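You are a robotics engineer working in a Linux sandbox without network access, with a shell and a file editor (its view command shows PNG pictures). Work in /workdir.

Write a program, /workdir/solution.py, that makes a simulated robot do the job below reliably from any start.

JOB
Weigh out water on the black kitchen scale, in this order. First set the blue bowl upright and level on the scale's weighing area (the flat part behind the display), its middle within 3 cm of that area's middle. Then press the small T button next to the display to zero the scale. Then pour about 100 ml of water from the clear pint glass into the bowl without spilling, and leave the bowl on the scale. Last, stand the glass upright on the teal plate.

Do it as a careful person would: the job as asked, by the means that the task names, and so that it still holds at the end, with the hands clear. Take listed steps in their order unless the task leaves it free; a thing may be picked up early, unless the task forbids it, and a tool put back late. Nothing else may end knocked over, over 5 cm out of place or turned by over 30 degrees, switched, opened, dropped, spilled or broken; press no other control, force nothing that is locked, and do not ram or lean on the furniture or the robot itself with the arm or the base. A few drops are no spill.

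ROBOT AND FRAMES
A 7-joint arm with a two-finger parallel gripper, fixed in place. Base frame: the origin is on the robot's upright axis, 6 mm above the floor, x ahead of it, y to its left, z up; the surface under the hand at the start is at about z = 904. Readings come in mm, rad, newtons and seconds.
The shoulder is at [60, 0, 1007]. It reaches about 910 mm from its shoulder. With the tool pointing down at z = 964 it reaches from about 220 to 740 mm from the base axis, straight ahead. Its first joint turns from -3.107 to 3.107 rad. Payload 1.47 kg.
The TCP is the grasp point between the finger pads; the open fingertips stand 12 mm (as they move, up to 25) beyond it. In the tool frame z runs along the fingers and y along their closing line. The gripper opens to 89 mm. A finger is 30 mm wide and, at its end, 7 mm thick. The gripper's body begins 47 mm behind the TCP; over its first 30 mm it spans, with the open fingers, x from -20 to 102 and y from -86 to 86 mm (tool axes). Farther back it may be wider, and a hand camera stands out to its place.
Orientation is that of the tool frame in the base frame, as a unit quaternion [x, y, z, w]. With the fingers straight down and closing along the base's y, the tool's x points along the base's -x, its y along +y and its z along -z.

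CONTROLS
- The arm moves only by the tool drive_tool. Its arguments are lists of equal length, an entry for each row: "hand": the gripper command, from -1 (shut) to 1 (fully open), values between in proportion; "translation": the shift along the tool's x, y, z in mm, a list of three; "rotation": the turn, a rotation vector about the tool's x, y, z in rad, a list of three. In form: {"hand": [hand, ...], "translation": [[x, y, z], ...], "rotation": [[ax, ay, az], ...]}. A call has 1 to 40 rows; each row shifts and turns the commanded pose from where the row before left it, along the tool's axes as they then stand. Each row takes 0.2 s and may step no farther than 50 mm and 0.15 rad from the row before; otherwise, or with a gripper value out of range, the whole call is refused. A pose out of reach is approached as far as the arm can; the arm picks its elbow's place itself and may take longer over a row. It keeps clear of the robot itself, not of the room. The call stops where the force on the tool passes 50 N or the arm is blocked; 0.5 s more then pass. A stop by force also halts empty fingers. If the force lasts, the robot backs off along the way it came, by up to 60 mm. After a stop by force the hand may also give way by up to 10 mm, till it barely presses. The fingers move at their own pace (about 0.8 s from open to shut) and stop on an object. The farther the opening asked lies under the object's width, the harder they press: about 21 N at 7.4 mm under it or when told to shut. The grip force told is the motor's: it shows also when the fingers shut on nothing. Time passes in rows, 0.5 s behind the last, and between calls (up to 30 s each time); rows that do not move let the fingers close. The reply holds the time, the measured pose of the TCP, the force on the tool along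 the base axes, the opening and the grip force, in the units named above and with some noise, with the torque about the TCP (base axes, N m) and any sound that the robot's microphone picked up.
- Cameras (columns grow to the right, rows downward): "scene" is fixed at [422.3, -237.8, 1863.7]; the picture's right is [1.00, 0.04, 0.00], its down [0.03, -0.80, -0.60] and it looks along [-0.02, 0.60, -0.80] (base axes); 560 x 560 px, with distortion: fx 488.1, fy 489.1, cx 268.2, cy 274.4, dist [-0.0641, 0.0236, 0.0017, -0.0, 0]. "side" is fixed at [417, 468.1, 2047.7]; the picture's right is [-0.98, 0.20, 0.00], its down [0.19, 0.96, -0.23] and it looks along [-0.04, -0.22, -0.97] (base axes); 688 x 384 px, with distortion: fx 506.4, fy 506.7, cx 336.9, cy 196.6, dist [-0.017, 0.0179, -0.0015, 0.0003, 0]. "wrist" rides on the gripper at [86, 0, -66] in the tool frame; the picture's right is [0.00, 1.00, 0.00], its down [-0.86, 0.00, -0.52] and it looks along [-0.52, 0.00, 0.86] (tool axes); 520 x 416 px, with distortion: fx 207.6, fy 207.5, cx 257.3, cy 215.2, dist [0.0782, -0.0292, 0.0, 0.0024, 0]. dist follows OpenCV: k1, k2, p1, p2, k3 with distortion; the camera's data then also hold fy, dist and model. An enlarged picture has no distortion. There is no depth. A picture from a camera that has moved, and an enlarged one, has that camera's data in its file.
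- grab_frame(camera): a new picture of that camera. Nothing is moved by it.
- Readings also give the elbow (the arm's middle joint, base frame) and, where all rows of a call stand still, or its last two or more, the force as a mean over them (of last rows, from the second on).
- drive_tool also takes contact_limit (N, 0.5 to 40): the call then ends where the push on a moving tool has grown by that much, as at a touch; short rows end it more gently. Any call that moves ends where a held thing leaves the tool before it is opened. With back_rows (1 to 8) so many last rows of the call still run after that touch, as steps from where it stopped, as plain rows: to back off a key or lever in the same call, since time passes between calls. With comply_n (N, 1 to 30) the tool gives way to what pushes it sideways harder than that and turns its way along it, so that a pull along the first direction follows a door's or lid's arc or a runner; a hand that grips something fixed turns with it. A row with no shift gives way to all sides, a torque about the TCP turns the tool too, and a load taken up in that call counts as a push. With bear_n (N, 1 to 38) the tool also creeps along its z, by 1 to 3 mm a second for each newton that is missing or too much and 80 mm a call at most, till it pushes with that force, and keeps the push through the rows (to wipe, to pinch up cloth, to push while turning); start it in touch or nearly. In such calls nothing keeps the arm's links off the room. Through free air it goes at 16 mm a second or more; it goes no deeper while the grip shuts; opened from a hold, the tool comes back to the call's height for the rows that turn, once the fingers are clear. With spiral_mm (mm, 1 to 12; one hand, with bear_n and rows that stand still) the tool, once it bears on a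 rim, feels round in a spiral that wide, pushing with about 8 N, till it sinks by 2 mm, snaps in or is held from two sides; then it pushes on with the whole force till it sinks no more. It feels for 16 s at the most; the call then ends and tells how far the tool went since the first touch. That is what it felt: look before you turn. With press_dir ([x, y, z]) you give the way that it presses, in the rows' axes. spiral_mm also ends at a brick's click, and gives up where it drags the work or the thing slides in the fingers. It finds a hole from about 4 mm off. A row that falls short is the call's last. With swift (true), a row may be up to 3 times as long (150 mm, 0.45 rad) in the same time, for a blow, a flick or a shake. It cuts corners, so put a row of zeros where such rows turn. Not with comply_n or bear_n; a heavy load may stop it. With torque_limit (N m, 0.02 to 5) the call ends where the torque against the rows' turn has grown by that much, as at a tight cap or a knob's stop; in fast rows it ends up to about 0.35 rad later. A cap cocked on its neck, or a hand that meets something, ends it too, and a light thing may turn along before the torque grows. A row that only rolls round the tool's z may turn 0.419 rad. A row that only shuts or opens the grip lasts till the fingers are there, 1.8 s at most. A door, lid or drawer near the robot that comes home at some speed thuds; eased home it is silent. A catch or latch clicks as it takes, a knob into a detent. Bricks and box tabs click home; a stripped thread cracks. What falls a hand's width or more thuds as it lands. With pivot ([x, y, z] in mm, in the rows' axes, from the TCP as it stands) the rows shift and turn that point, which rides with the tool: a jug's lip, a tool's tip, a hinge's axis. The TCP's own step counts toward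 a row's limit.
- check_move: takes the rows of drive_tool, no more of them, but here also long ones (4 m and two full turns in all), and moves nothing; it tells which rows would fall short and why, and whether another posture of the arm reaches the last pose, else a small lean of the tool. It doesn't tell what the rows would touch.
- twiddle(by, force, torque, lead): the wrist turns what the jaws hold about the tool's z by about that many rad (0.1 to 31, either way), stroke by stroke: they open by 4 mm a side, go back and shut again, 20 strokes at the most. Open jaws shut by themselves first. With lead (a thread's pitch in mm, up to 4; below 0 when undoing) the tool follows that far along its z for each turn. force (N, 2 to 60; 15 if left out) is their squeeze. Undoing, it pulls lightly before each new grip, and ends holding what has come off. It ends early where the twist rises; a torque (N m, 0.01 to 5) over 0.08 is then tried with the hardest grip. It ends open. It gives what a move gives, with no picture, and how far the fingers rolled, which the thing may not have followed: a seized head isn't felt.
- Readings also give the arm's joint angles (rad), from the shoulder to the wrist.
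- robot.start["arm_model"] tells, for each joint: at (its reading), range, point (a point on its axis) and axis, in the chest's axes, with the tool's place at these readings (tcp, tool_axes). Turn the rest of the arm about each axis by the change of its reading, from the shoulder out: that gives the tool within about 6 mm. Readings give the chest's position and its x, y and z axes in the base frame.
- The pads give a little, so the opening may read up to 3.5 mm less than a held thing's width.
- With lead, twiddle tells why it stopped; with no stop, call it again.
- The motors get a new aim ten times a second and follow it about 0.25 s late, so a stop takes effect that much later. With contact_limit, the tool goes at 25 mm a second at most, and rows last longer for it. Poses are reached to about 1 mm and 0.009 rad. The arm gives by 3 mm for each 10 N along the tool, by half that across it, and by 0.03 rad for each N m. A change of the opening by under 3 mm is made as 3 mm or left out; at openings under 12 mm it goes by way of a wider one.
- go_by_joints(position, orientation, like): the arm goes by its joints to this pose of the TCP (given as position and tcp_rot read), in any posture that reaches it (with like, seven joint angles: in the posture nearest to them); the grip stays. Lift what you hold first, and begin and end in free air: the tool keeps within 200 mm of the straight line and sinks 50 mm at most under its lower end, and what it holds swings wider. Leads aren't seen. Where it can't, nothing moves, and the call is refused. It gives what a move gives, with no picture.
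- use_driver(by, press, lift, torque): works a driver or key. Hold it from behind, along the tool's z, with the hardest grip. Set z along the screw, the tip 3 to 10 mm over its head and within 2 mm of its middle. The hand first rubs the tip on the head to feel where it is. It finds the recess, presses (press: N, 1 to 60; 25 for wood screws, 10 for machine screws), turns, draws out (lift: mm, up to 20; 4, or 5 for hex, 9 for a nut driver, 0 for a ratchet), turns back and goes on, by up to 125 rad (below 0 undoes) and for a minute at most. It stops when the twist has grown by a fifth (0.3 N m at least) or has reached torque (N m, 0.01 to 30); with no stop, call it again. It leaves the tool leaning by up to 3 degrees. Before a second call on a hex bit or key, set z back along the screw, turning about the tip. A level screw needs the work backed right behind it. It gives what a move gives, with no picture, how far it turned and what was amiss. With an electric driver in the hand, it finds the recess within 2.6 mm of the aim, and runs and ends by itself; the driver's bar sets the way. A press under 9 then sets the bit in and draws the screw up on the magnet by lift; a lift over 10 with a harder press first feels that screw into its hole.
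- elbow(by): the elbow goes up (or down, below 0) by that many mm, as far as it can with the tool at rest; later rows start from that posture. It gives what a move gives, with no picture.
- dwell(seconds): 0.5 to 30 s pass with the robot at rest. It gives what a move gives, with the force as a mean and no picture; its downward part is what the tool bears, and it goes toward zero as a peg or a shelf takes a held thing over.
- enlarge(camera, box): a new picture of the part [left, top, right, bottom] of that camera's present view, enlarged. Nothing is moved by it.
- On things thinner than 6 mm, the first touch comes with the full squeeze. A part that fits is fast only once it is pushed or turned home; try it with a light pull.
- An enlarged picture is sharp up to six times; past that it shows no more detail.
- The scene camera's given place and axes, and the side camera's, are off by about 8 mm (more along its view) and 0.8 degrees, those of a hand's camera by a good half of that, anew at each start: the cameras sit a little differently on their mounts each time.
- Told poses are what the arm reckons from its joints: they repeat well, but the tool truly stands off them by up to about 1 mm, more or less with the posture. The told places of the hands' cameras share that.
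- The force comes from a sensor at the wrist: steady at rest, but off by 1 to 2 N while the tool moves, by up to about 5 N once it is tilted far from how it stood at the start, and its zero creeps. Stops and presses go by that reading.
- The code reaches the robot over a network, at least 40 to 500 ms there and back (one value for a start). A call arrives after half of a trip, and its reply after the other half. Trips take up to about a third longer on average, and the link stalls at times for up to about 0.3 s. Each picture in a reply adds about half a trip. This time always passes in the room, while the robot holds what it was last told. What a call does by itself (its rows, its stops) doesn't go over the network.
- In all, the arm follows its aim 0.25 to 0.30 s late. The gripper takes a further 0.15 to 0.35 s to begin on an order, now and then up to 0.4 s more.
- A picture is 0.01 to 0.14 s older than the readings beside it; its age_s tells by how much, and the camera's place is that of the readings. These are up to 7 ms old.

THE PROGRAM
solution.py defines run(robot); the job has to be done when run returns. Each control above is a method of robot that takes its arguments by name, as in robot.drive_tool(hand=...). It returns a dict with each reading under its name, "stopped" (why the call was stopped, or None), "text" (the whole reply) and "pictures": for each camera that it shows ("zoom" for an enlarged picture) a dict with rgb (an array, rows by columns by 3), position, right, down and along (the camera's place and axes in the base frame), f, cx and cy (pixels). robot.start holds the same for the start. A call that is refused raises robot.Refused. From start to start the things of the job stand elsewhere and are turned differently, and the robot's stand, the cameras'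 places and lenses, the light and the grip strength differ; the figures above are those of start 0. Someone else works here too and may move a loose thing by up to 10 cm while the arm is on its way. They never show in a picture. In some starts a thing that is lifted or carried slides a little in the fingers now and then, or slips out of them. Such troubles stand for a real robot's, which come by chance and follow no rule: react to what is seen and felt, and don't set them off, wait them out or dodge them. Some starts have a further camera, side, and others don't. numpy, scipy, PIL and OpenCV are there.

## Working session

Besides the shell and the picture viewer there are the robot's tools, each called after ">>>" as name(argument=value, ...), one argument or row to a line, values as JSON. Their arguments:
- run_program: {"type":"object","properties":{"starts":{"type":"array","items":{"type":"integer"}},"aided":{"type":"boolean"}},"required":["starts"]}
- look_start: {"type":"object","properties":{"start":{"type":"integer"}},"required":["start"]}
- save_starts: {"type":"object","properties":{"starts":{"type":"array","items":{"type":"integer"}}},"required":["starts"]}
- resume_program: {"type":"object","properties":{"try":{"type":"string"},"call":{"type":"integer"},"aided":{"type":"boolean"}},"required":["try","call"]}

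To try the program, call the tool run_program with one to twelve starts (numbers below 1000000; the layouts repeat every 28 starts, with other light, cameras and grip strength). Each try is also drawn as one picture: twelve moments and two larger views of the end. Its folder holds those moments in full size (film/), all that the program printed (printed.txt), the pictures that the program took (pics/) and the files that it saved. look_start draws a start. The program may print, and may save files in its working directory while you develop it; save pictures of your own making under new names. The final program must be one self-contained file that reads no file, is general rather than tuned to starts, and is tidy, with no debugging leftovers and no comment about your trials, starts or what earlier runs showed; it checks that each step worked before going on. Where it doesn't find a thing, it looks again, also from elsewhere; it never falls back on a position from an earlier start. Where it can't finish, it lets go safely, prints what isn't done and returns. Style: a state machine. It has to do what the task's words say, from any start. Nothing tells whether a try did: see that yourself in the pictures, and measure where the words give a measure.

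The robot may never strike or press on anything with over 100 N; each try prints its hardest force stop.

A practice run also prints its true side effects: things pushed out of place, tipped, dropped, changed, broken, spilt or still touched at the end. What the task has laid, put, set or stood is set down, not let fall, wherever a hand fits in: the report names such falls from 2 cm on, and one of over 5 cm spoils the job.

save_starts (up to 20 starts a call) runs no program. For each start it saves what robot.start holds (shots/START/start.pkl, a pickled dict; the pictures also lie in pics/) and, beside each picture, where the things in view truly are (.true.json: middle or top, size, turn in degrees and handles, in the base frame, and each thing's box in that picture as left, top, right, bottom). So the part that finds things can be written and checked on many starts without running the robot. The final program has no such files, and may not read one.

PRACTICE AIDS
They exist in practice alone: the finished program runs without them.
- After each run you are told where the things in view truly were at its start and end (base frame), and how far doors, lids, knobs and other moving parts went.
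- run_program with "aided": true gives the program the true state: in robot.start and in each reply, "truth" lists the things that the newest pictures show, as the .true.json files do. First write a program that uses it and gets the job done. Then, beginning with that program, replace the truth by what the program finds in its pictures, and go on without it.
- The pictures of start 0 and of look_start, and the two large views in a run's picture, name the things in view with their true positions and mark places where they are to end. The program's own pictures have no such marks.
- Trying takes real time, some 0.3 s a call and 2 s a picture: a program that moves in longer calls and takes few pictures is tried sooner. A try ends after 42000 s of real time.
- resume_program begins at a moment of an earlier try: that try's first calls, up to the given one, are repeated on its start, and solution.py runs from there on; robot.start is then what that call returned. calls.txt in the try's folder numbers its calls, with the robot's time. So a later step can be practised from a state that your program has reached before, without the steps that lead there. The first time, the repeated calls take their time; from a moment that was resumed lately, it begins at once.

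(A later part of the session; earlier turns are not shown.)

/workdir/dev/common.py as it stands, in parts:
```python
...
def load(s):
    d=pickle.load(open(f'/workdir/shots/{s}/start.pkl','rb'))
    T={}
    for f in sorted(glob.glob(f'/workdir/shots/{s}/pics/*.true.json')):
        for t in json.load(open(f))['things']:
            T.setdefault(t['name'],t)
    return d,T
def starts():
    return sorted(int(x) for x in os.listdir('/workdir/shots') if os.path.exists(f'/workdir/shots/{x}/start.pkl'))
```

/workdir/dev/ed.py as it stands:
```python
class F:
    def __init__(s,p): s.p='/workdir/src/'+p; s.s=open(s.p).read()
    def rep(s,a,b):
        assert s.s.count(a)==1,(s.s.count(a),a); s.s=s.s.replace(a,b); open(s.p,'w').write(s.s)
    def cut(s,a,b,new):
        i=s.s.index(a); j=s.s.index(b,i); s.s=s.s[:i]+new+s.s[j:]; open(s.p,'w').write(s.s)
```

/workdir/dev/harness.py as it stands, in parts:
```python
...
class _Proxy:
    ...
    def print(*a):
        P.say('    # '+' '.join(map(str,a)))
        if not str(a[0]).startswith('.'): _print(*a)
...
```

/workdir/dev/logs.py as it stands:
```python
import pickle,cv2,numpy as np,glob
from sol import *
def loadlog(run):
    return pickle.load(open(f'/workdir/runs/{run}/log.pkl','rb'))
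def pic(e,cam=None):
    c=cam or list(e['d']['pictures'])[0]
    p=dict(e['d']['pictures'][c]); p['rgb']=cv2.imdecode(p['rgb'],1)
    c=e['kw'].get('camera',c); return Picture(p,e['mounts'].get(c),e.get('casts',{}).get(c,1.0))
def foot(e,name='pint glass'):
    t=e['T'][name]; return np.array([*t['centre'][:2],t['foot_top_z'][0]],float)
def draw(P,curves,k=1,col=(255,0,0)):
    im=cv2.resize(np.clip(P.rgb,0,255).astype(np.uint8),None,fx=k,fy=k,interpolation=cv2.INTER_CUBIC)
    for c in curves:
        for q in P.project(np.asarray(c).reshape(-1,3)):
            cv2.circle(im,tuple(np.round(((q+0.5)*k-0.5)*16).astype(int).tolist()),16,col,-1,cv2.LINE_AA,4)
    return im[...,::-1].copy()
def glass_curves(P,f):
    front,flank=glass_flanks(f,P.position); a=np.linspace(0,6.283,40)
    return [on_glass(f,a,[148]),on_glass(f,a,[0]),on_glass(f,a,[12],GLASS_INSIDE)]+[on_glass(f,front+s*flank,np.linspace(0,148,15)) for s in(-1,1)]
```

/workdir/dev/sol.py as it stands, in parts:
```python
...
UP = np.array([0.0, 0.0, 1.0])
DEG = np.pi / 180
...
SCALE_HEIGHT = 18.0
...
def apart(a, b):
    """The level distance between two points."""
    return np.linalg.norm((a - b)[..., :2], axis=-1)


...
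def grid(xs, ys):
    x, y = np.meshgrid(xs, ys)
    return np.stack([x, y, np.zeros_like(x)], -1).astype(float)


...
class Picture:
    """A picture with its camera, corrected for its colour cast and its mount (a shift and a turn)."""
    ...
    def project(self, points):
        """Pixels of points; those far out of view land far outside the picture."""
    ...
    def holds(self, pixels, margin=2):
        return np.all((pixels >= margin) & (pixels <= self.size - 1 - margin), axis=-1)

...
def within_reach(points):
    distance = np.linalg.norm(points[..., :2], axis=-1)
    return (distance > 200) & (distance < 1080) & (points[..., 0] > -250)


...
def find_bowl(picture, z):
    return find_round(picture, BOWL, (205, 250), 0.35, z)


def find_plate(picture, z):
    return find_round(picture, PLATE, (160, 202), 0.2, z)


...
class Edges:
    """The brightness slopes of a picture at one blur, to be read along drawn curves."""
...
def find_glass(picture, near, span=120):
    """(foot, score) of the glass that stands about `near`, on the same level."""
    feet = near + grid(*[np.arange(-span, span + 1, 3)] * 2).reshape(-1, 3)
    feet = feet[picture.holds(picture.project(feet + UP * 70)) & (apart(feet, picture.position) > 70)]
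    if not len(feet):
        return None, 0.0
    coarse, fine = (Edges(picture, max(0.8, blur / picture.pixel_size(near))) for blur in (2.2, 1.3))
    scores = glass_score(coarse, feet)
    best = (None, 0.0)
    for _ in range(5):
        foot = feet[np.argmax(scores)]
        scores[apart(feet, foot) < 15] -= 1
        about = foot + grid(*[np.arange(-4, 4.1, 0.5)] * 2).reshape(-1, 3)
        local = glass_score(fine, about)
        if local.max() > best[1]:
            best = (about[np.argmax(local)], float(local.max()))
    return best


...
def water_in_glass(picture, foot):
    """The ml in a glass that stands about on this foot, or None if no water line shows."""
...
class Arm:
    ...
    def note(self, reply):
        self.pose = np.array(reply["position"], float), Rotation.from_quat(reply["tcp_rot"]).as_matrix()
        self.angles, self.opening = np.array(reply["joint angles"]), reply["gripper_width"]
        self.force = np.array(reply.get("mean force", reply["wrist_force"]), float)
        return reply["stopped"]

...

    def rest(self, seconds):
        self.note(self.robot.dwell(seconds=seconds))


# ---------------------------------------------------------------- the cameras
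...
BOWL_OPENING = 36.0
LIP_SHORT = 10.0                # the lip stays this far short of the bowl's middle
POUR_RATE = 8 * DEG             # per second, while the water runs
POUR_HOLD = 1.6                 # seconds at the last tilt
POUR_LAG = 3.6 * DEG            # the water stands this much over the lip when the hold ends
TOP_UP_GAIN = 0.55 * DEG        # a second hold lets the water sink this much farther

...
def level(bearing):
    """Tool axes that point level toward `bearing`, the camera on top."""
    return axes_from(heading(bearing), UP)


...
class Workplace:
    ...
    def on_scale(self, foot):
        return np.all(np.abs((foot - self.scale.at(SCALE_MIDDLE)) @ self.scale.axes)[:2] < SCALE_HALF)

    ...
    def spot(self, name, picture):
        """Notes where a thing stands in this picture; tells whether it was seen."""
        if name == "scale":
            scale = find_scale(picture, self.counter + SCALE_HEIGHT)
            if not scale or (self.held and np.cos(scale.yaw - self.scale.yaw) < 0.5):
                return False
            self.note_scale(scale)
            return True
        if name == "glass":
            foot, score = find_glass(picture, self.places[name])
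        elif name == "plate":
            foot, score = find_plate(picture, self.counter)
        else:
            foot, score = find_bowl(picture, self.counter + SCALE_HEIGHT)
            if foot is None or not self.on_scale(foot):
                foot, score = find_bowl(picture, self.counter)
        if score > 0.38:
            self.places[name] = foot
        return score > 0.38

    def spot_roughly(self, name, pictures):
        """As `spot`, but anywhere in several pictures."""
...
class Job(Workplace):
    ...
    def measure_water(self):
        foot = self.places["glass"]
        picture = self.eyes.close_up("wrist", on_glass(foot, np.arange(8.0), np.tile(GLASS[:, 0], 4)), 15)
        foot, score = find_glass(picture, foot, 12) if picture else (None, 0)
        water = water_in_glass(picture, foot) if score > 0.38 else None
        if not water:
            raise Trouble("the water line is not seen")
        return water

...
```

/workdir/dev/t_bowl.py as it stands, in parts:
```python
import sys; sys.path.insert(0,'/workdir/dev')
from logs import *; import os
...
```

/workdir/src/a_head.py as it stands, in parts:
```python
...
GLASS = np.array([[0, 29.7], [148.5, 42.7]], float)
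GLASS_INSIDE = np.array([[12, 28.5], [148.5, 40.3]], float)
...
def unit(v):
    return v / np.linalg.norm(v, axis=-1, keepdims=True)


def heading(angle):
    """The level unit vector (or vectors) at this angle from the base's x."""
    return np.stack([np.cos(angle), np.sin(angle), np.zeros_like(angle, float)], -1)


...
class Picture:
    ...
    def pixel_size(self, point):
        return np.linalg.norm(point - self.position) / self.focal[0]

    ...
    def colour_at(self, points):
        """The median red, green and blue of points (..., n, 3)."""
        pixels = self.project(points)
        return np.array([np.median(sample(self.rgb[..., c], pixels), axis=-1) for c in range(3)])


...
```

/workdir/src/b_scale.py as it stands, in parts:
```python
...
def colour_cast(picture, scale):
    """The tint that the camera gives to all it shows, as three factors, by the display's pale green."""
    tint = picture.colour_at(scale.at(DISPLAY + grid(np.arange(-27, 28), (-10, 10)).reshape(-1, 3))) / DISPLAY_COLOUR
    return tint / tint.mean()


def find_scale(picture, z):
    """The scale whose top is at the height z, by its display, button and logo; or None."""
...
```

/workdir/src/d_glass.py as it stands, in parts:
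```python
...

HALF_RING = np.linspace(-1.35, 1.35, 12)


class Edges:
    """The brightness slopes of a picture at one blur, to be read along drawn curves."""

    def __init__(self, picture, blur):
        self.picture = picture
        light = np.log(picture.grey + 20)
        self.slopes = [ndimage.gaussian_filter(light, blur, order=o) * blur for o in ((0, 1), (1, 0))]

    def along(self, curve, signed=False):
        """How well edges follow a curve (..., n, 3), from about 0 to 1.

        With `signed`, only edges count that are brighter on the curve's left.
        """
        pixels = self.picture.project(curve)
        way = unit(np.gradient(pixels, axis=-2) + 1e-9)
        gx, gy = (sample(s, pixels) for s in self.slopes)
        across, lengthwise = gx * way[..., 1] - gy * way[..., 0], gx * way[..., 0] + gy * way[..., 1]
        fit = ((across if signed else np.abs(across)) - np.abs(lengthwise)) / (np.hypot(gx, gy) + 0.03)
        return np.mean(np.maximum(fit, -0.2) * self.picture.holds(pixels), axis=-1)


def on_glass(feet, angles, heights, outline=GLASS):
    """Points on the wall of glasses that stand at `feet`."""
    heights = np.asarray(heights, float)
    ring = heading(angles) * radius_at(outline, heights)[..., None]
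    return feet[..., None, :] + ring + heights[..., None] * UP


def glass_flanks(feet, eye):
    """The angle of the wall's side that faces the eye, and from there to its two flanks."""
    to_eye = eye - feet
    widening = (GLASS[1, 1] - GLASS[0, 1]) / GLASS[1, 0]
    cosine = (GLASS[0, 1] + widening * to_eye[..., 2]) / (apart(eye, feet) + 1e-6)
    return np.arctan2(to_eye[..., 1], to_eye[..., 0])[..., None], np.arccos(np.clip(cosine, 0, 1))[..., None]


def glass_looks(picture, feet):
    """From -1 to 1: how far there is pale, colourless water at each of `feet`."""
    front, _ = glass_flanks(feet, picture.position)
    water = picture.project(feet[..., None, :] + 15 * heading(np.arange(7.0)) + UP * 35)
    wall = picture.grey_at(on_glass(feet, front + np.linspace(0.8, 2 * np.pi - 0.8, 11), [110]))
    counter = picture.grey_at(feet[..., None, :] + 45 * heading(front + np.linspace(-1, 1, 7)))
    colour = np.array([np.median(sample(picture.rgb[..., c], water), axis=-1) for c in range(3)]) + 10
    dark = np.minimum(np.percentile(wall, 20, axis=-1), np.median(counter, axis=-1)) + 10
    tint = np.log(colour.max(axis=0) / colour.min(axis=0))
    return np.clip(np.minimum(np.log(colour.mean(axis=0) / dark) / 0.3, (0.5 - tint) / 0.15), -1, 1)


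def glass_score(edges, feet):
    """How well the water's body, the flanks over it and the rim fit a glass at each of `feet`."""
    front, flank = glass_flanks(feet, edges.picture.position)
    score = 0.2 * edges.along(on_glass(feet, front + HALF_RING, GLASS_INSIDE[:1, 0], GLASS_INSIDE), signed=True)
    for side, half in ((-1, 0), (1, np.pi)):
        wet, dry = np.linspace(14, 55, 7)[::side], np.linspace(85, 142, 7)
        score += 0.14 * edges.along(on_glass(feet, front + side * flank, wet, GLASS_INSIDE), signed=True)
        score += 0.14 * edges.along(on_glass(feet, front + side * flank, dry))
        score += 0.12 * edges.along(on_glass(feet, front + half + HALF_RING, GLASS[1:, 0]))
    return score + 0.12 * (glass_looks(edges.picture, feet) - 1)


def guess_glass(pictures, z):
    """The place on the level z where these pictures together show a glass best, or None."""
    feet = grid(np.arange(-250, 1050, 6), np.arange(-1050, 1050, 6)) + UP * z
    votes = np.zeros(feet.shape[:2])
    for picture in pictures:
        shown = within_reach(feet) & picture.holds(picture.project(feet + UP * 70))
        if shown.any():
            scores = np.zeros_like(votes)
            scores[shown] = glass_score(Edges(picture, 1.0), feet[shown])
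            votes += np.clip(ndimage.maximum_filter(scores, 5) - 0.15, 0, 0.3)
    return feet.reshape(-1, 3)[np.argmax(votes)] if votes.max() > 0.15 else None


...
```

```bash
cd /workdir && cat src/b_scale.py src/b_zread.py src/c_round.py; cat dev/mk.sh dev/job_log.py dev/epi.py dev/vary.py dev/brief.sh; nproc
```

```text
# ---------------------------------------------------------------- seeing the scale

CORNER_SIGNS = np.array([[-1, 1], [1, 1], [1, -1], [-1, -1]])
DISPLAY_CORNERS = DISPLAY + np.column_stack([CORNER_SIGNS * DISPLAY_HALF, np.zeros(4)])


def bright_oblongs(picture, z):
    """Yields (middle, turn) of bright patches at the height z that have the display's size."""
    for level in 40 * 1.17 ** np.arange(12):
        mask = (picture.grey > level).astype(np.uint8)
        for contour in cv2.findContours(mask, cv2.RETR_LIST, cv2.CHAIN_APPROX_SIMPLE)[0]:
            hull = cv2.convexHull(contour)
            if cv2.contourArea(hull) < 50:
                continue
            flat = picture.on_level(hull, z)[:, :2].astype(np.float32)
            middle, (long, short), angle = cv2.minAreaRect(flat)
            if long < short:
                long, short, angle = short, long, angle + 90
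            middle = np.array([*middle, z])
            if (50 < long < 70 and 17 < short < 31 and within_reach(middle)
                    and cv2.contourArea(flat) > 0.8 * long * short):
                yield middle, angle * DEG


def mark_contrast(picture, scale, mark):
    """How far a small white mark stands out from the dark top around it."""
    patch = picture.grey_at(scale.at(mark + grid(np.arange(-12, 13), np.arange(-12, 13))))
    patch = cv2.GaussianBlur(patch, (0, 0), 1.5)
    return float(patch[5:-5, 5:-5].max() - max(np.median(patch[0]), np.median(patch[-1])))


def colour_cast(picture, scale):
    """The tint that the camera gives to all it shows, as three factors, by the display's pale green."""
    tint = picture.colour_at(scale.at(DISPLAY + grid(np.arange(-27, 28), (-10, 10)).reshape(-1, 3))) / DISPLAY_COLOUR
    return tint / tint.mean()


def find_scale(picture, z):
    """The scale whose top is at the height z, by its display, button and logo; or None."""
    strip = grid(np.arange(-40, 41), np.arange(-19, 20))
    beyond = np.max(np.abs(strip[..., :2]) - DISPLAY_HALF, axis=-1)
    border, around = (beyond < -1) & (beyond > -4), beyond > 2
    best, best_score = None, 0.85
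    for middle, angle in bright_oblongs(picture, z):
        for yaw in (angle, angle + np.pi):
            scale = Scale.from_display(middle, yaw)
            points = scale.at(DISPLAY + strip)
            patch = picture.grey_at(points)
            bright, dark = np.median(patch[border]), np.median(patch[around])
            red, green, blue = picture.colour_at(points[border]) / (picture.colour_at(points[around]) + 1)
            if bright < 1.25 * dark or green < (red + blue) / 2 or min(red, blue) < 0.6 * green:
                continue
            shape = likeness(patch[border | around], border[border | around].astype(float))
            marks = [np.clip(mark_contrast(picture, scale, m) / (bright - dark), 0, 0.3)
                     for m in (BUTTON, LOGO)]
            if shape > 0.7 and shape + sum(marks) > best_score:
                best, best_score = scale, shape + sum(marks)
    return best


def display_corners(picture, scale):
    """The pixels of the display's four corners, from its edges; None if they are not clear."""
    across = np.arange(-3, 3.01, 0.1)
    lines = []
    for a, b in zip(DISPLAY_CORNERS, np.roll(DISPLAY_CORNERS, -1, axis=0)):
        out = unit((a + b) / 2 - DISPLAY)
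        share = np.linspace(0.08, 0.92, 40)
        points = a + share[:, None, None] * (b - a) + across[:, None] * out
        fall = -ndimage.gaussian_filter1d(picture.grey_at(scale.at(points)), 3, axis=1, order=1)
        offset = across[np.argmax(fall, axis=1)]
        ends = least_squares(lambda e: e[0] + (e[1] - e[0]) * share - offset,
                             [np.median(offset)] * 2, loss="cauchy", f_scale=0.2)
        if np.mean(np.abs(ends.fun) < 0.5) < 0.5:
            return None
        lines.append(np.cross(a + out * ends.x[0] + UP, b + out * ends.x[1] + UP))
    corners = np.cross(np.roll(lines, 1, axis=0), lines)
    pixels = picture.project(scale.at(corners / corners[:, 2:] - UP))
    return pixels if picture.holds(pixels).all() else None


def logo_pixel(picture, scale):
    """The pixel of the middle of the logo at the back of the scale, or None."""
    points = scale.at(LOGO + grid(np.arange(-32, 32, 0.25), np.arange(-14, 14, 0.25)))
    if not picture.holds(picture.project(points)).all():
        return None
    patch = cv2.morphologyEx(picture.grey_at(points), cv2.MORPH_TOPHAT, np.ones((45, 45), np.uint8))
    weight = np.maximum(patch - 0.35 * patch.max(), 0)
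    if patch.max() < 25 or weight[[0, -1]].any() or weight[:, [0, -1]].any():
        return None
    return picture.project(np.tensordot(weight, points, 2) / weight.sum())


def measure_scale(picture, z):
    """The scale and the pixels of its display's corners, or None."""
    scale = find_scale(picture, z)
    pixels = display_corners(picture, scale) if scale else None
    if pixels is None:
        return None
    corners = picture.on_level(pixels, z)
    along = CORNER_SIGNS[:, 0] @ corners
    return Scale.from_display(corners.mean(axis=0), np.arctan2(along[1], along[0])), pixels


# ---------------------------------------------------------------- reading the display

DIGIT_ROWS = (
    "..++++-....-+++.....+##+-....+##+-......-#+...+++++++...-###+..-++###++..-+##++....++++-..",
    ".+#####-..+##-+....######+..######+.....###-..######+..+#####+.-#######-.###+##+..######..",
    "-##-.+##..#++#+...-##-.-##.-#+..-##....+###+..##.......##-.-++......-##.-##..-##.--+..--+.",
    "-##...##..-.+##-...--..-##......-##...-#+++-..##......-++...........##-.-##-.-##-+#+..-##+",
    "+##...##+...+##-.......+##....--##+...++.+#+.-#####+..-#+-#++-.....+##...+##++#+.+##..-##+",
    "+##...##+...-##-......+##-....####...+#-.+#+.-###+###.+#######....-##-....#####-.-##+-+##+",
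    "+##...##+...-##-.....+##-.....-+###--#+..+#+..--..-##++##-.-##+...+##....##+--##-.+######+",
    "-##...##-...+##-....###-.........##++##++###+......##+-##...##+...##+...+##...###..----##+",
    ".##-.-##-...-##-...+##.....-##...##++########-+-...##+-##-..##+..-##-...+##...###.--..-##-",
    ".+#+-+##..--+##+---##+----.-##+++##-.....+#+.+##--+##-.###-+##-..+##....-##+.-##--##+-##+.",
    ".-#####-.-########+#######-.-#####+......+#+..+#####+..-#####+...+##.....-#####+..+#####-.",
    "...+++....---------+++++++....-+--.......---...-+++.....--+--....---.......-+--....-++-...",
)
DIGITS = np.hsplit(np.array([[".-+#".index(c) for c in row] for row in DIGIT_ROWS], np.float32), 10)
TYPE_SIZES = {1: 85.0, 2: 85.0, 3: 79.3}    # by the count of digits, on a display 240 px wide


def read_digit(ink, left, top, width, height):
    """The digit in this cell of the display, or None if none fits clearly."""
    cell = grid((np.arange(9) + 0.5) * width / 9 + left, (np.arange(12) + 0.5) * height / 12 + top)[..., :2]
    looks = [sample(ink, cell - 0.5 + shift) for shift in itertools.product((-1.5, 0, 1.5), repeat=2)]
    fits = np.array([max(likeness(look, digit) for look in looks) for digit in DIGITS])
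    second, first = np.sort(fits)[-2:]
    return int(np.argmax(fits)) if first > 0.82 and first > second + 0.03 else None


def read_display(picture, corners):
    """The grams that the display shows, or None."""
    frame = np.float32([[0, 0], [240, 0], [240, 96], [0, 96]]) - 0.5
    flat = cv2.warpPerspective(picture.grey, cv2.getPerspectiveTransform(np.float32(corners), frame), (240, 96))
    flat = cv2.GaussianBlur(flat, (0, 0), 1)
    ink = 1 - flat / (cv2.morphologyEx(flat, cv2.MORPH_CLOSE, np.ones((25, 25))) + 1e-3)
    ink = cv2.GaussianBlur(ink / np.maximum(cv2.dilate(ink, np.ones((11, 11))), 0.25), (0, 0), 1.5)
    for count, size in TYPE_SIZES.items():
        pitch, space = 0.556 * size, 0.278 * size
        left = 120 - (count * pitch + space + 0.611 * size) / 2
        right = left + count * pitch
        blanks = ink[20:70, int(left) - 14:int(left)], ink[20:70, int(right) + 2:int(right + space) - 2]
        digits = [read_digit(ink, left + i * pitch, 48 - 0.47 * size, pitch, 0.74 * size) for i in range(count)]
        if None not in digits and max(blank.mean() for blank in blanks) < 0.3:
            return int("".join(map(str, digits)))
    return None


# ---------------------------------------------------------------- seeing the bowl and the plate

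def colour_patches(picture, hues, saturation):
    """Yields the edge pixels of each sizeable patch of a colour (hues in degrees), without and with its gloss."""
    smooth = cv2.GaussianBlur(picture.rgb, (0, 0), 0.8)
    hue, sat, value = cv2.split(cv2.cvtColor(smooth, cv2.COLOR_RGB2HSV))
    chroma = sat * value * ((hue > hues[0]) & (hue < hues[1]))
    seeds = ndimage.binary_opening((chroma > 16) & (sat > saturation), iterations=2)
    labels, count = ndimage.label(seeds)
    for label in 1 + np.flatnonzero(np.bincount(labels.ravel(), minlength=count + 1)[1:] > 250):
        core = labels == label
        vivid = chroma > 0.45 * np.median(chroma[core])
        for patch in (core, ndimage.binary_propagation(core, mask=vivid & (sat > 0.7 * saturation))):
            patch = ndimage.binary_dilation(patch, iterations=3) & vivid
            contours = cv2.findContours(patch.astype(np.uint8), cv2.RETR_EXTERNAL, cv2.CHAIN_APPROX_NONE)[0]
            yield max(contours, key=len).reshape(-1, 2).astype(float)


def outline_gaps(picture, rays, outline, feet):
    """By how many pixels each ray passes outside a round thing that stands at each of `feet`."""
    heights = np.linspace(outline[0, 0], outline[-1, 0], 7)
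    drop = np.minimum(rays[:, 2], -1e-3)
    gaps = []
    for height, radius in zip(heights, radius_at(outline, heights)):
        length = (feet[..., None, 2] + height - picture.position[2]) / drop
        off = picture.position[:2] + rays[:, :2] * length[..., None] - feet[..., None, :2]
        distance = np.linalg.norm(off, axis=-1) + 1e-6
        slope = np.sum(off * rays[:, :2], axis=-1) / distance / drop
        gaps.append((distance - radius) / np.hypot(1, slope) / np.abs(length) * picture.focal[0])
    return np.min(gaps, axis=0) + 0.5


def find_round(picture, outline, hues, saturation, z):
    """(foot, share of its outline that is seen) of a coloured round thing on the level z."""
    best = (None, 0.0)
    top, radius = outline[-1]
    edges = [edge[picture.holds(edge)] for edge in colour_patches(picture, hues, saturation)]
    for edge in edges:
        if len(edge) < 40:
            continue
        edge = edge[::max(1, len(edge) // 150)]
        flat = picture.on_level(edge, z + top)
        foot = np.median(flat, axis=0) - UP * top
        if not within_reach(foot):
            continue
        rays = picture.rays(edge)
        size = picture.pixel_size(foot)
        for span, step in ((90, 9), (9, 2)):
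            feet = foot + grid(*[np.arange(-span, span + 1, step)] * 2).reshape(-1, 3)
            gaps = outline_gaps(picture, rays, outline, feet) / max(1.5, step / size)
            foot = feet[np.argmin(np.sum(np.clip(gaps, -1, 1.3) ** 2, axis=1))]
        fit = least_squares(lambda xy: outline_gaps(picture, rays, outline, np.append(xy, z)),
                            foot[:2], loss="cauchy", f_scale=0.7)
        foot, slack = np.append(fit.x, z), max(1.5, 2.5 / size)
        every = np.vstack(edges)
        fitting = np.abs(outline_gaps(picture, picture.rays(every), outline, foot)) < slack
        seen = every[fitting] - picture.project(foot + UP * top * 0.7)
        share = len(set(np.floor(np.arctan2(seen[:, 1], seen[:, 0]) / (10 * DEG)) % 36)) / 36
        if np.mean(fit.fun > 4 * slack) < 0.2 and share > best[1]:
            best = (foot, share)
    return best


def find_bowl(picture, z):
    return find_round(picture, BOWL, (205, 250), 0.35, z)


def find_plate(picture, z):
    return find_round(picture, PLATE, (160, 202), 0.2, z)


cd /workdir; sh dev/build.sh; cat dev/sol.py dev/harness.py "$@" > solution.py; python3 -c "import ast;ast.parse(open('solution.py').read())"
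class DevJob(Job):
    def __init__(s,r): Job.__init__(s,r); s.robot=r
    def true(s,name):
        if name=='scale':
            t=s.robot.T.get('kitchen scale pan'); return t and Scale(t['top'],t['yaw']*DEG).at(DISPLAY/2)
        t=s.robot.T.get(_NAMES[name]); return t and np.array([*t['centre'][:2],t['foot_top_z'][0]])
    def tell(s,what,name,seen):
        t=s.true(name); print('.'+what,name,seen,seen and np.round(s.places[name]-(0 if t is None else t),1)); return seen
    def spot(s,name,picture): return s.tell('spot',name,Job.spot(s,name,picture))
    def spot_roughly(s,name,pictures): return s.tell('rough',name,Job.spot_roughly(s,name,pictures))
    def measure_slide(s):
        r=Job.measure_slide(s); print('.grip',r,round(s.slid,1)); return r
    def measure_water(s):
        r=Job.measure_water(s); print('water %.1f'%r); return r
    def reading(s,c):
        r=Job.reading(s,c); print('.reading',r); return r

_jr=Job.run
def _run_epi(s):
    _jr(s)
    try:
        s.face(s.scale.at(DISPLAY*0.9),300,8,0,90)
        P=s.eyes.close_up('wrist',s.scale.at(np.array([DISPLAY*0.8])),190)
        cv2.imwrite('drops.png',P.rgb[...,::-1])
    except Exception as e: print('epi',repr(e))
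Job.run=_run_epi
NO_SIDE=0; DROP_BOWL=None
_ei=Eyes.__init__
def _einit(s,r):
    _ei(s,r)
    if NO_SIDE: s.fixed=['scene']
Eyes.__init__=_einit
def HOOK(P,name,kw,w):
    global DROP_BOWL
    if DROP_BOWL is not None and name=='drive_tool' and w==['place_bowl']:
        T=np.array(kw['translation']); left=np.cumsum(np.linalg.norm(T,axis=1)[::-1])[::-1]
        n=max(1,int(np.sum(left>DROP_BOWL))); DROP_BOWL=None
        kw['translation']=kw['translation'][:n]+[[0,0,0]]*6+[[0,0,-8]]*3+[[0,0,0]]*6; kw['rotation']=kw['rotation'][:n]+[[0,0,0]]*15
        kw['hand']=kw['hand'][:n]+[-0.4]*9+[-1]*6
"""vary.py start:NAME=expr,NAME=expr ... > override file"""
import sys,pickle
tab={}
for a in sys.argv[1:]:
    s,v=a.split(':',1); d=pickle.load(open(f'/workdir/shots/{s}/start.pkl','rb'))
    tab[round(d['pictures']['scene']['position'][0],1),round(d['pictures']['scene']['f'],1)]=v.replace(',',';')
print('''
_run0=run
def run(robot):
    p=robot.start['pictures']['scene']; code=%r.get((round(p['position'][0],1),round(p['f'],1)),'NOT_FOUND=1')
    _print('variant',code); exec(code,globals()); _run0(robot)
'''%tab)
# brief.sh run [from to]
sed -E 's/^ *([0-9]+) +[0-9]+s +([a-z_:]+) +([a-z_><]+) +t=([0-9.]+) p=(\[[^]]*\]) w=([0-9.]+).* q=\[[^]]*\]/\1 \3 t\4 \5 w\6/; s/^ *([0-9]+) +[0-9]+s +(grab_frame|enlarge):([a-z]+).*/\1:\3/; s/STOP stopped in row ([0-9]+): the force on the tool changed by as much[^[]*/TOUCH /; s/ +/ /g' /workdir/runs/$1/log.txt | awk -v a=${2:-0} -v b=${3:-9999} '{if($1~/^[0-9]/)n=$1+0; if(n>=a&&n<=b){ if($1~/^[0-9]+$/) printf "\n%s",$0; else printf " %s",$0}} END{print ""}'
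2
```

```bash
cd /workdir && cp -r src /tmp/src_before && cd dev && cat > /tmp/e1.py <<'EOF'
import sys; sys.path.insert(0,'/workdir/dev')
from ed import F
f=F('d_glass.py')
f.rep('''HALF_RING = np.linspace(-1.35, 1.35, 12)
''','''HALF_RING = np.linspace(-1.35, 1.35, 12)
GLASS_SEEN = 0.45               # the least score that counts as a glass
''')
f.rep('''    """The brightness slopes of a picture at one blur, to be read along drawn curves."""''','''    """The slopes of a picture's whiteness at one blur, to be read along drawn curves."""''')
f.rep("light = np.log(picture.grey + 20)","light = np.log(picture.rgb.min(axis=2) + 20)")
f.cut("def glass_looks","def guess_glass",'''def glass_looks(picture, feet):
    """From -1 to about 0.5: how far there is pale, colourless water at each of `feet`."""
    front, _ = glass_flanks(feet, picture.position)
    arc = np.linspace(-1, 1, 7)
    water = picture.colour_at(on_glass(feet, front + 0.8 * arc, [24], GLASS_INSIDE)) + 10
    wall = picture.colour_at(on_glass(feet, front + np.pi + 2.3 * arc, [110])) + 10
    ground = picture.colour_at(feet[..., None, :] + 45 * heading(front + arc)) + 10
    paler = [np.clip(np.log(water.min(axis=0) / other.min(axis=0)) / 0.25, -1, 1) for other in (wall, ground)]
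    tint = np.minimum(np.log(water.max(axis=0) / water.min(axis=0)) / 0.4, 1)
    return (np.mean(paler, axis=0) - tint) / 2


def glass_score(edges, feet):
    """How well the water's pale body, the darker flanks over it and the rim fit a glass at each of `feet`."""
    front, flank = glass_flanks(feet, edges.picture.position)
    score = 0.3 * edges.along(on_glass(feet, front + HALF_RING, GLASS_INSIDE[:1, 0], GLASS_INSIDE), signed=True)
    for side, half in ((-1, 0), (1, np.pi)):
        wet = on_glass(feet, front + side * flank, np.linspace(14, 38, 5)[::side], GLASS_INSIDE)
        waist = on_glass(feet, front + side * flank, np.linspace(45, 80, 5))
        dry = on_glass(feet, front + side * flank, np.linspace(85, 142, 7)[::-side])
        score += 0.07 * edges.along(wet, signed=True) + 0.05 * edges.along(waist)
        score += 0.1 * edges.along(dry) + 0.04 * edges.along(dry, signed=True)
        score += 0.09 * edges.along(on_glass(feet, front + half + HALF_RING, GLASS[1:, 0]))
    return score + 0.11 * glass_looks(edges.picture, feet)


''')
f=F('c_round.py')
f.rep('''def colour_patches''','''ROUND_SEEN = 0.38               # the least share of an outline that counts as the thing


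def colour_patches''')
f.rep('''    """(foot, share of its outline that is seen) of a coloured round thing on the level z."""
    best = (None, 0.0)''','''    """The foot of a coloured round thing on the level z, or None."""
    best, best_share = None, ROUND_SEEN''')
f.rep('''and share > best[1]:
            best = (foot, share)''','''and share > best_share:
            best, best_share = foot, share''')
EOF
echo; cat build.sh; cat common.py; ls; cat t_glass*.py | head -60
```

```text
cd /workdir; cat src/[a-z]_*.py > dev/sol.py
import pickle, json, glob, os, numpy as np, cv2
def load(s):
    d=pickle.load(open(f'/workdir/shots/{s}/start.pkl','rb'))
    T={}
    for f in sorted(glob.glob(f'/workdir/shots/{s}/pics/*.true.json')):
        for t in json.load(open(f))['things']:
            T.setdefault(t['name'],t)
    return d,T
def starts():
    return sorted(int(x) for x in os.listdir('/workdir/shots') if os.path.exists(f'/workdir/shots/{x}/start.pkl'))
brief.sh
build.sh
common.py
drops.py
dry.py
ed.py
epi.py
gdata.py
gfeat.py
gfit.py
harness.py
job_log.py
job_truth.py
last.sh
logs.py
mk.sh
mock.py
mont.py
sol.py
t4.sh
t_bowl.py
t_disp.py
t_gclose.py
t_glass.py
t_glyph.py
t_grip.py
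t_hand.py
t_level.py
t_reach.py
t_start.py
vary.py
x1.py
x2.py
x3.py
x4.py
xbase.py
from common import *
from sol import *
import time,sys
for s in starts():
    d,T=load(s); out='%3d'%s
    g=np.array(T['pint glass']['centre'])
    for cam in ('scene','side','wrist'):
        if cam not in d['pictures']: continue
        P=Picture(d['pictures'][cam]); t=time.time()
        p,sc=find_glass(P,908.)
        dt=time.time()-t
        D=dict(d['pictures'][cam]); m=np.zeros(P.grey.shape,np.uint8)
        pts=P.project(on_glass(g-UP*74,np.arange(20.),np.tile([0,148],10)))
        if P.holds(pts,-100).all():
            cv2.fillConvexPoly(m,cv2.convexHull(pts.astype(np.int32)),255); m=cv2.dilate(m,np.ones((25,25)))
        D['rgb']=cv2.inpaint(P.rgb,m,3,cv2.INPAINT_TELEA)
        p2,s2=find_glass(Picture(D),908.)
        out+=' | %4.0f %.2f (%.2f)'%(apart(p,g),sc,s2)
    print(out,'%.2f'%dt)
```

```bash
cd /workdir/dev && cat >> /tmp/e1.py <<'EOF'
f=F('d_glass.py')
f.rep('''    """(foot, score) of the glass that stands about `near`, on the same level."""''','''    """The foot of the glass that stands about `near`, on the same level; or None."""''')
f.rep('''        return None, 0.0
    coarse''','''        return None
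    coarse''')
f.rep('''    best = (None, 0.0)
''','''    best, best_score = None, GLASS_SEEN
''')
f.rep('''        if local.max() > best[1]:
            best = (about[np.argmax(local)], float(local.max()))''','''        if local.max() > best_score:
            best, best_score = about[np.argmax(local)], local.max()''')
f=F('h_job.py')
f.cut('''        if name == "glass":
            foot, score''','''    def spot_roughly''','''        if name == "glass":
            foot = find_glass(picture, self.places[name])
        elif name == "plate":
            foot = find_plate(picture, self.counter)
        else:
            foot = find_bowl(picture, self.counter + SCALE_HEIGHT)
            if foot is None or not self.on_scale(foot):
                foot = find_bowl(picture, self.counter)
        if foot is not None:
            self.places[name] = foot
        return foot is not None

''')
f.rep('''        foot, score = find_glass(picture, foot, 12) if picture else (None, 0)
        water = water_in_glass(picture, foot) if score > 0.38 else None''','''        foot = find_glass(picture, foot, 12) if picture else None
        water = None if foot is None else water_in_glass(picture, foot)''')
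f.rep("LIP_SHORT = 10.0","LIP_SHORT = 15.0")
f.rep("POUR_HOLD = 1.6","POUR_HOLD = 0.8")
f.rep("POUR_LAG = 3.6","POUR_LAG = 4.5")
f.rep("TOP_UP_GAIN = 0.55 * DEG ","TOP_UP_GAIN = 0.8 * DEG  ")
f=F('f_arm.py')
f.rep('''        self.force = np.array(reply.get("mean force", reply["wrist_force"]), float)
''','')
f.rep('''
    def rest(self, seconds):
        self.note(self.robot.dwell(seconds=seconds))
''','')
EOF
python3 /tmp/e1.py && sh build.sh && grep -n "\.force\|\.rest(" *.py | grep -v "^sol.py" ; cat > t_guess.py <<'EOF'
from common import *
from sol import *
import sol,sys
from multiprocessing import Pool
def one(s):
    d,T=load(s); g=np.array(T['pint glass']['centre']); z=T['pint glass']['foot_top_z'][0]
    feet = grid(np.arange(-250, 1050, 6), np.arange(-1050, 1050, 6)) + UP * z
    R={}
    for cam,p in d['pictures'].items():
        P=Picture(p)
        shown = within_reach(feet) & P.holds(P.project(feet + UP * 70))
        sc=np.zeros(feet.shape[:2])
        if shown.any(): sc[shown]=glass_score(Edges(P,1.0),feet[shown])
        R[cam]=ndimage.maximum_filter(sc,5)
    near=apart(feet,g)<35
    out='%3d'%s
    for cam in ('scene','side','wrist'):
        if cam in R: out+=' | %s %.2f (%.2f)'%(cam,R[cam][near].max(),R[cam][apart(feet,g)>70].max())
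    votes=sum(np.clip(r-0.2,0,0.35) for r in R.values())
    return out+'  => %.0f %.2f (%.2f)'%(apart(feet.reshape(-1,3)[np.argmax(votes)],g),votes[near].max(),votes[apart(feet,g)>70].max())
if __name__=='__main__':
    with Pool(2) as p: print('\n'.join(p.map(one,starts())))
EOF
time python3 t_guess.py
```

```text
  0 | scene 0.54 (0.44) | side 0.31 (0.40) | wrist 0.59 (0.29)  => 21 0.80 (0.24)
  1 | scene 0.33 (0.35) | side 0.63 (0.46) | wrist 0.59 (0.32)  => 14 0.83 (0.29)
  2 | scene 0.48 (0.35) | side 0.31 (0.24) | wrist 0.51 (0.26)  => 11 0.70 (0.15)
  3 | scene 0.44 (0.28) | side 0.45 (0.45) | wrist 0.52 (0.37)  => 21 0.81 (0.25)
  4 | scene 0.63 (0.34) | side 0.42 (0.55) | wrist 0.66 (0.37)  => 8 0.92 (0.35)
  5 | scene 0.63 (0.41) | side 0.51 (0.32) | wrist 0.00 (0.32)  => 27 0.66 (0.21)
  6 | scene 0.58 (0.23) | side 0.43 (0.48) | wrist 0.57 (0.35)  => 15 0.93 (0.33)
  7 | scene 0.51 (0.33) | side 0.50 (0.39) | wrist 0.60 (0.26)  => 17 0.97 (0.29)
  8 | scene 0.54 (0.36) | side 0.44 (0.42) | wrist 0.59 (0.28)  => 18 0.93 (0.22)
  9 | scene 0.43 (0.39) | side 0.57 (0.51) | wrist 0.49 (0.29)  => 3 0.84 (0.51)
 10 | scene 0.41 (0.34) | side 0.34 (0.36) | wrist 0.65 (0.23)  => 16 0.70 (0.27)
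 11 | scene 0.55 (0.30) | side 0.54 (0.38) | wrist 0.54 (0.24)  => 10 1.04 (0.25)
 13 | scene 0.54 (0.38) | side 0.53 (0.50) | wrist 0.00 (0.42)  => 5 0.67 (0.67)
 14 | scene 0.28 (0.39) | side 0.48 (0.50) | wrist 0.53 (0.24)  => 14 0.70 (0.37)
 15 | scene 0.62 (0.38) | side 0.33 (0.42) | wrist 0.49 (0.27)  => 13 0.77 (0.25)
 16 | scene 0.41 (0.38) | side 0.53 (0.51) | wrist 0.47 (0.24)  => 6 0.81 (0.31)
 17 | scene 0.57 (0.37) | side 0.35 (0.42) | wrist 0.54 (0.30)  => 7 0.83 (0.22)
 18 | scene 0.48 (0.38) | side 0.36 (0.39) | wrist 0.61 (0.24)  => 7 0.80 (0.27)
 19 | scene 0.53 (0.35) | side 0.24 (0.46) | wrist 0.25 (0.29)  => 57 0.33 (0.29)
 20 | scene 0.49 (0.34) | side 0.45 (0.44) | wrist 0.61 (0.30)  => 6 0.89 (0.36)
 21 | scene 0.56 (0.33) | side 0.39 (0.43) | wrist 0.52 (0.34)  => 10 0.74 (0.27)
 22 | scene 0.48 (0.33) | side 0.37 (0.40) | wrist 0.52 (0.22)  => 4 0.77 (0.28)
 23 | scene 0.57 (0.31) | side 0.22 (0.55) | wrist 0.44 (0.26)  => 12 0.60 (0.35)
 24 | scene 0.41 (0.36) | side 0.32 (0.53) | wrist 0.57 (0.33)  => 10 0.68 (0.57)
 25 | scene 0.60 (0.34) | side 0.30 (0.58) | wrist 0.28 (0.36)  => 7 0.52 (0.35)
 26 | scene 0.44 (0.37) | side 0.31 (0.49) | wrist 0.01 (0.36)  => 632 0.35 (0.58)
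 27 | scene 0.32 (0.39) | side 0.40 (0.44) | wrist 0.39 (0.34)  => 7 0.52 (0.36)
 28 | scene 0.44 (0.25) | side 0.25 (0.44) | wrist 0.64 (0.29)  => 2 0.60 (0.24)
 29 | scene 0.45 (0.28) | side 0.45 (0.42) | wrist 0.58 (0.23)  => 13 0.85 (0.22)
 30 | scene 0.55 (0.25) | side 0.44 (0.38) | wrist 0.02 (0.26)  => 9 0.59 (0.18)
 31 | scene 0.41 (0.31) | side 0.40 (0.48) | wrist 0.48 (0.25)  => 7 0.62 (0.29)
 32 | scene 0.58 (0.35) | side 0.41 (0.56) | wrist 0.00 (0.29)  => 12 0.56 (0.50)
 33 | scene 0.40 (0.33) | side 0.36 (0.50) | wrist 0.12 (0.35)  => 772 0.36 (0.46)
 34 | scene 0.50 (0.35) | side 0.26 (0.53) | wrist 0.64 (0.38)  => 18 0.71 (0.39)
 35 | scene 0.48 (0.34) | side 0.52 (0.45) | wrist 0.35 (0.35)  => 13 0.69 (0.27)
 36 | scene 0.44 (0.35) | side 0.55 (0.44) | wrist 0.48 (0.23)  => 14 0.87 (0.38)
 37 | scene 0.53 (0.36) | side 0.35 (0.40) | wrist 0.57 (0.28)  => 9 0.83 (0.24)
 38 | scene 0.43 (0.34) | side 0.51 (0.32) | wrist 0.00 (0.26)  => 26 0.54 (0.14)
 39 | scene 0.60 (0.45) | side 0.49 (0.40) | wrist 0.55 (0.31)  => 15 0.98 (0.25)
 41 | scene 0.67 (0.37) | side 0.56 (0.54) | wrist 0.50 (0.22)  => 11 1.00 (0.36)
 42 | scene 0.38 (0.37) | side 0.55 (0.48) | wrist 0.59 (0.30)  => 18 0.88 (0.32)
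 43 | scene 0.55 (0.38) | side 0.35 (0.58) | wrist 0.00 (0.29)  => 12 0.50 (0.43)
 44 | scene 0.58 (0.36) | side 0.26 (0.47) | wrist 0.55 (0.26)  => 8 0.74 (0.38)
 45 | scene 0.55 (0.41) | side 0.36 (0.34) | wrist 0.63 (0.37)  => 9 0.86 (0.34)
 46 | scene 0.57 (0.34) | side 0.56 (0.40) | wrist 0.00 (0.45)  => 10 0.70 (0.34)
 47 | scene 0.45 (0.38) | side 0.39 (0.45) | wrist 0.52 (0.29)  => 16 0.51 (0.30)
 48 | scene 0.62 (0.32) | side 0.27 (0.47) | wrist 0.65 (0.28)  => 14 0.75 (0.39)
 49 | scene 0.52 (0.37) | side 0.42 (0.36) | wrist 0.54 (0.25)  => 13 0.88 (0.17)
 50 | scene 0.47 (0.35) | side 0.53 (0.34) | wrist 0.12 (0.32)  => 15 0.60 (0.33)
 51 | scene 0.55 (0.34) | side 0.48 (0.45) | wrist 0.57 (0.36)  => 21 0.98 (0.26)
 52 | scene 0.49 (0.38) | side 0.58 (0.33) | wrist 0.54 (0.30)  => 3 0.97 (0.18)
 53 | scene 0.52 (0.32) | side 0.43 (0.31) | wrist 0.52 (0.33)  => 9 0.88 (0.15)
 54 | scene 0.46 (0.37) | side 0.40 (0.42) | wrist 0.48 (0.38)  => 6 0.73 (0.29)
 55 | scene 0.48 (0.35) | side 0.41 (0.40) | wrist 0.40 (0.27)  => 10 0.69 (0.41)
 56 | scene 0.61 (0.34) | side 0.48 (0.41) | wrist 0.37 (0.26)  => 15 0.80 (0.31)
 57 | scene 0.34 (0.33) | side 0.32 (0.47) | wrist 0.60 (0.28)  => 3 0.44 (0.37)
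 58 | scene 0.59 (0.43) | side 0.36 (0.43) | wrist 0.60 (0.44)  => 15 0.86 (0.48)
 59 | scene 0.59 (0.29) | side 0.33 (0.54) | wrist 0.47 (0.31)  => 21 0.75 (0.35)
 60 | scene 0.53 (0.29) | side 0.55 (0.44) | wrist 0.01 (0.33)  => 19 0.68 (0.45)
real	1m6.554s
user	1m55.782s
sys	0m4.709s
```

```bash
cd /workdir/dev && cat > t_g2.py <<'EOF'
from logs import *; import os,sol
from multiprocessing import Pool
sol.GLASS_SEEN=-1
def one(d):
    P=pic(d['e']); f=d['foot']; g=find_glass(P,f)
    if g is None: return d['run'],d['i'],d['where'],d['poured'],999,0
    s=float(glass_score(Edges(P,max(0.8,1.3/P.pixel_size(f))),g[None])[0])
    return d['run'],d['i'],d['where'],d['poured'],apart(g,f),s
if __name__=='__main__':
    D=[d for d in pickle.load(open('/tmp/gdata.pkl','rb')) if d['cam']=='wrist']
    def ok(d):
        P=pic(d['e']); f=d['foot']; v=(f+UP*70-P.position)
        return np.linalg.norm(v)<480 and unit(v)@P.axes[:,2]>0.8 and apart(f,P.position)>100
    D=[d for d in D if ok(d)]; print(len(D))
    with Pool(2) as p: A=p.map(one,D,8)
    by=collections.defaultdict(list)
    for a in A: by[a[2],a[3]].append(a)
    for k,v in sorted(by.items()):
        s=np.array([a[5] for a in v]); e=np.array([a[4] for a in v])
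        print(k,len(v),'score',np.percentile(s,[0,10,50]).round(2),'err',np.percentile(e,[50,90,100]).round(1),[(a[0],a[1],round(a[4]),round(a[5],2)) for a in v if (a[4]>5 and a[5]>0.42) or ('glass' in k[0] and a[5]<0.5)])
EOF
time python3 t_g2.py
```

```text
360
('calibrate', False) 3 score [0.54 0.54 0.54] err [1.8 3.6 4. ] []
('check_bowl>locate>look_closely', False) 44 score [0.2  0.37 0.6 ] err [  2.5   8.1 102.9] [('012_start14', 36, 8, 0.65), ('012_start15', 44, 6, 0.6), ('012_start25', 43, 6, 0.5), ('014_start14', 43, 8, 0.65)]
('check_bowl>locate>look_closely', True) 21 score [0.45 0.57 0.64] err [1.8 4.3 8.9] [('014_start14', 137, 9, 0.62)]
('check_glass', False) 8 score [0.54 0.54 0.57] err [1.8 2.6 2.9] []
('check_glass', True) 18 score [0.41 0.52 0.58] err [1.5 2.5 3.6] [('014_start30', 141, 1, 0.41), ('014_start31', 111, 0, 0.45)]
('check_glass>locate>look_closely', False) 8 score [0.55 0.59 0.66] err [1.8 2.7 3.2] []
('check_glass>locate>look_closely', True) 25 score [0.53 0.57 0.62] err [2.1 3.3 4.2] []
('pick_glass', False) 28 score [0.44 0.54 0.61] err [1.6 2.6 6.4] [('011_start2', 55, 2, 0.49), ('011_start3', 49, 2, 0.44), ('011_start4', 47, 6, 0.57)]
('pick_glass>close_in', False) 57 score [0.5  0.57 0.61] err [1.6 2.9 6.1] [('012_start15', 81, 2, 0.5), ('013_start26', 119, 6, 0.51)]
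('pick_glass>close_in', True) 2 score [0.63 0.64 0.66] err [0.9 1.1 1.1] []
('pick_glass>has_moved', False) 57 score [0.5  0.58 0.65] err [1.6 2.5 3.8] [('014_start35', 82, 2, 0.5)]
('pick_glass>has_moved', True) 2 score [0.51 0.51 0.53] err [1.2 1.4 1.4] []
('pick_glass>has_moved><genexpr>', False) 26 score [0.52 0.55 0.65] err [1.9 2.7 3.2] []
('pick_glass>locate', True) 1 score [0.51 0.51 0.51] err [2.7 2.7 2.7] []
('pick_glass>locate>look_closely', False) 9 score [0.42 0.47 0.57] err [3.4 4.6 6. ] [('012_start10', 63, 4, 0.49), ('014_start37', 63, 6, 0.42)]
('pick_glass>locate>look_closely', True) 8 score [0.56 0.57 0.59] err [2.4 2.8 3.5] []
('pick_glass>measure_water', False) 27 score [0.53 0.57 0.63] err [1.8 2.7 3.2] []
('place_glass', False) 7 score [0.46 0.47 0.54] err [1.5 1.9 2.1] [('011_start1', 79, 2, 0.46), ('011_start4', 79, 1, 0.47)]
('tare', False) 9 score [0.23 0.25 0.44] err [ 5.4  8.1 13.6] [('011_start11', 38, 7, 0.44), ('011_start3', 31, 5, 0.51), ('011_start4', 31, 5, 0.49)]
real	0m43.099s
user	1m18.272s
sys	0m0.373s
```

```bash
cd /workdir/dev && cat > t_g3.py <<'EOF'
from logs import *; import os,sol
from multiprocessing import Pool
sol.GLASS_SEEN=-1
def one(run):
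    L=loadlog(run); out=[]; seen=[]; casts={}
    for i,e in enumerate(L):
        if e['name']=='enlarge' and e['kw']['camera'] not in casts:
            P=pic(e); sc=find_scale(P,e['T']['kitchen scale pan']['top'][2])
            if sc: casts[e['kw']['camera']]=colour_cast(P,sc)
        if e['name']!='grab_frame' or e['kw']['camera']!='wrist' or 'wrist' not in e['mounts']: continue
        e['casts']=casts; P=pic(e)
        if any(np.linalg.norm(P.position-k)<30 for k in seen): continue
        seen.append(P.position)
        for n,t in e['T'].items():
            if 'foot_top_z' not in t or 'centre' not in t or n in('pint glass',) or 'scale' in n: continue
            f=foot(e,n); v=f+UP*70-P.position
            if not(np.linalg.norm(v)<420 and unit(v)@P.axes[:,2]>0.75 and apart(f,P.position)>100): continue
            g=find_glass(P,f,45)
            if g is None or apart(g,foot(e))<25: continue
            s=float(glass_score(Edges(P,max(0.8,1.3/P.pixel_size(f))),g[None])[0])
            u=unit((f-P.position)*[1,1,0])
            out.append((n,run,i,round(s,2),round((g-f)@u),round(np.cross(u,g-f)[2]),round(np.arcsin(-unit(v)[2])/DEG)))
    return out
if __name__=='__main__':
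    runs=[r for r in sorted(os.listdir('/workdir/runs')) if r>'012' and os.path.exists(f'/workdir/runs/{r}/log.pkl')]
    with Pool(2) as p: A=sum(p.map(one,runs),[])
    by=collections.defaultdict(list)
    for a in A: by[a[0]].append(a)
    for k,v in by.items(): print(k,len(v),[a[1:] for a in sorted(v,key=lambda a:-a[3])[:6]])
EOF
time python3 t_g3.py
```

```text
prep bowl 225 [('014_start39', 49, 0.41, -14, -4, 69), ('014_start36', 48, 0.39, -11, -7, 69), ('014_start14', 24, 0.38, -11, -7, 68), ('012_start14', 24, 0.37, -10, -6, 68), ('012_start25', 24, 0.37, -17, -1, 68), ('013_start27', 24, 0.37, -15, -5, 68)]
mug 27 [('012_start10', 24, 0.48, -19, -21, 43), ('014_start33', 25, 0.46, -23, -17, 38), ('014_start31', 131, 0.45, -16, -15, 44), ('012_start15', 25, 0.44, -22, -14, 42), ('014_start30', 201, 0.44, -20, -16, 44), ('014_start33', 152, 0.44, -21, -15, 43)]
side plate 60 [('014_start37', 74, 0.38, -31, 41, 12), ('014_start37', 80, 0.35, -49, -18, 14), ('012_start13', 81, 0.34, -40, 37, 12), ('014_start30', 105, 0.34, -50, 13, 11), ('014_start31', 74, 0.32, 60, -20, 12), ('013_start21', 74, 0.3, -42, 19, 13)]
soap dispenser 4 [('014_start34', 219, 0.24, 46, -1, 16), ('014_start34', 213, 0.23, 25, 6, 41), ('014_start34', 215, 0.22, 14, 10, 33), ('014_start34', 217, 0.2, -35, 7, 25)]
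real	0m30.169s
user	0m51.930s
sys	0m0.825s
```

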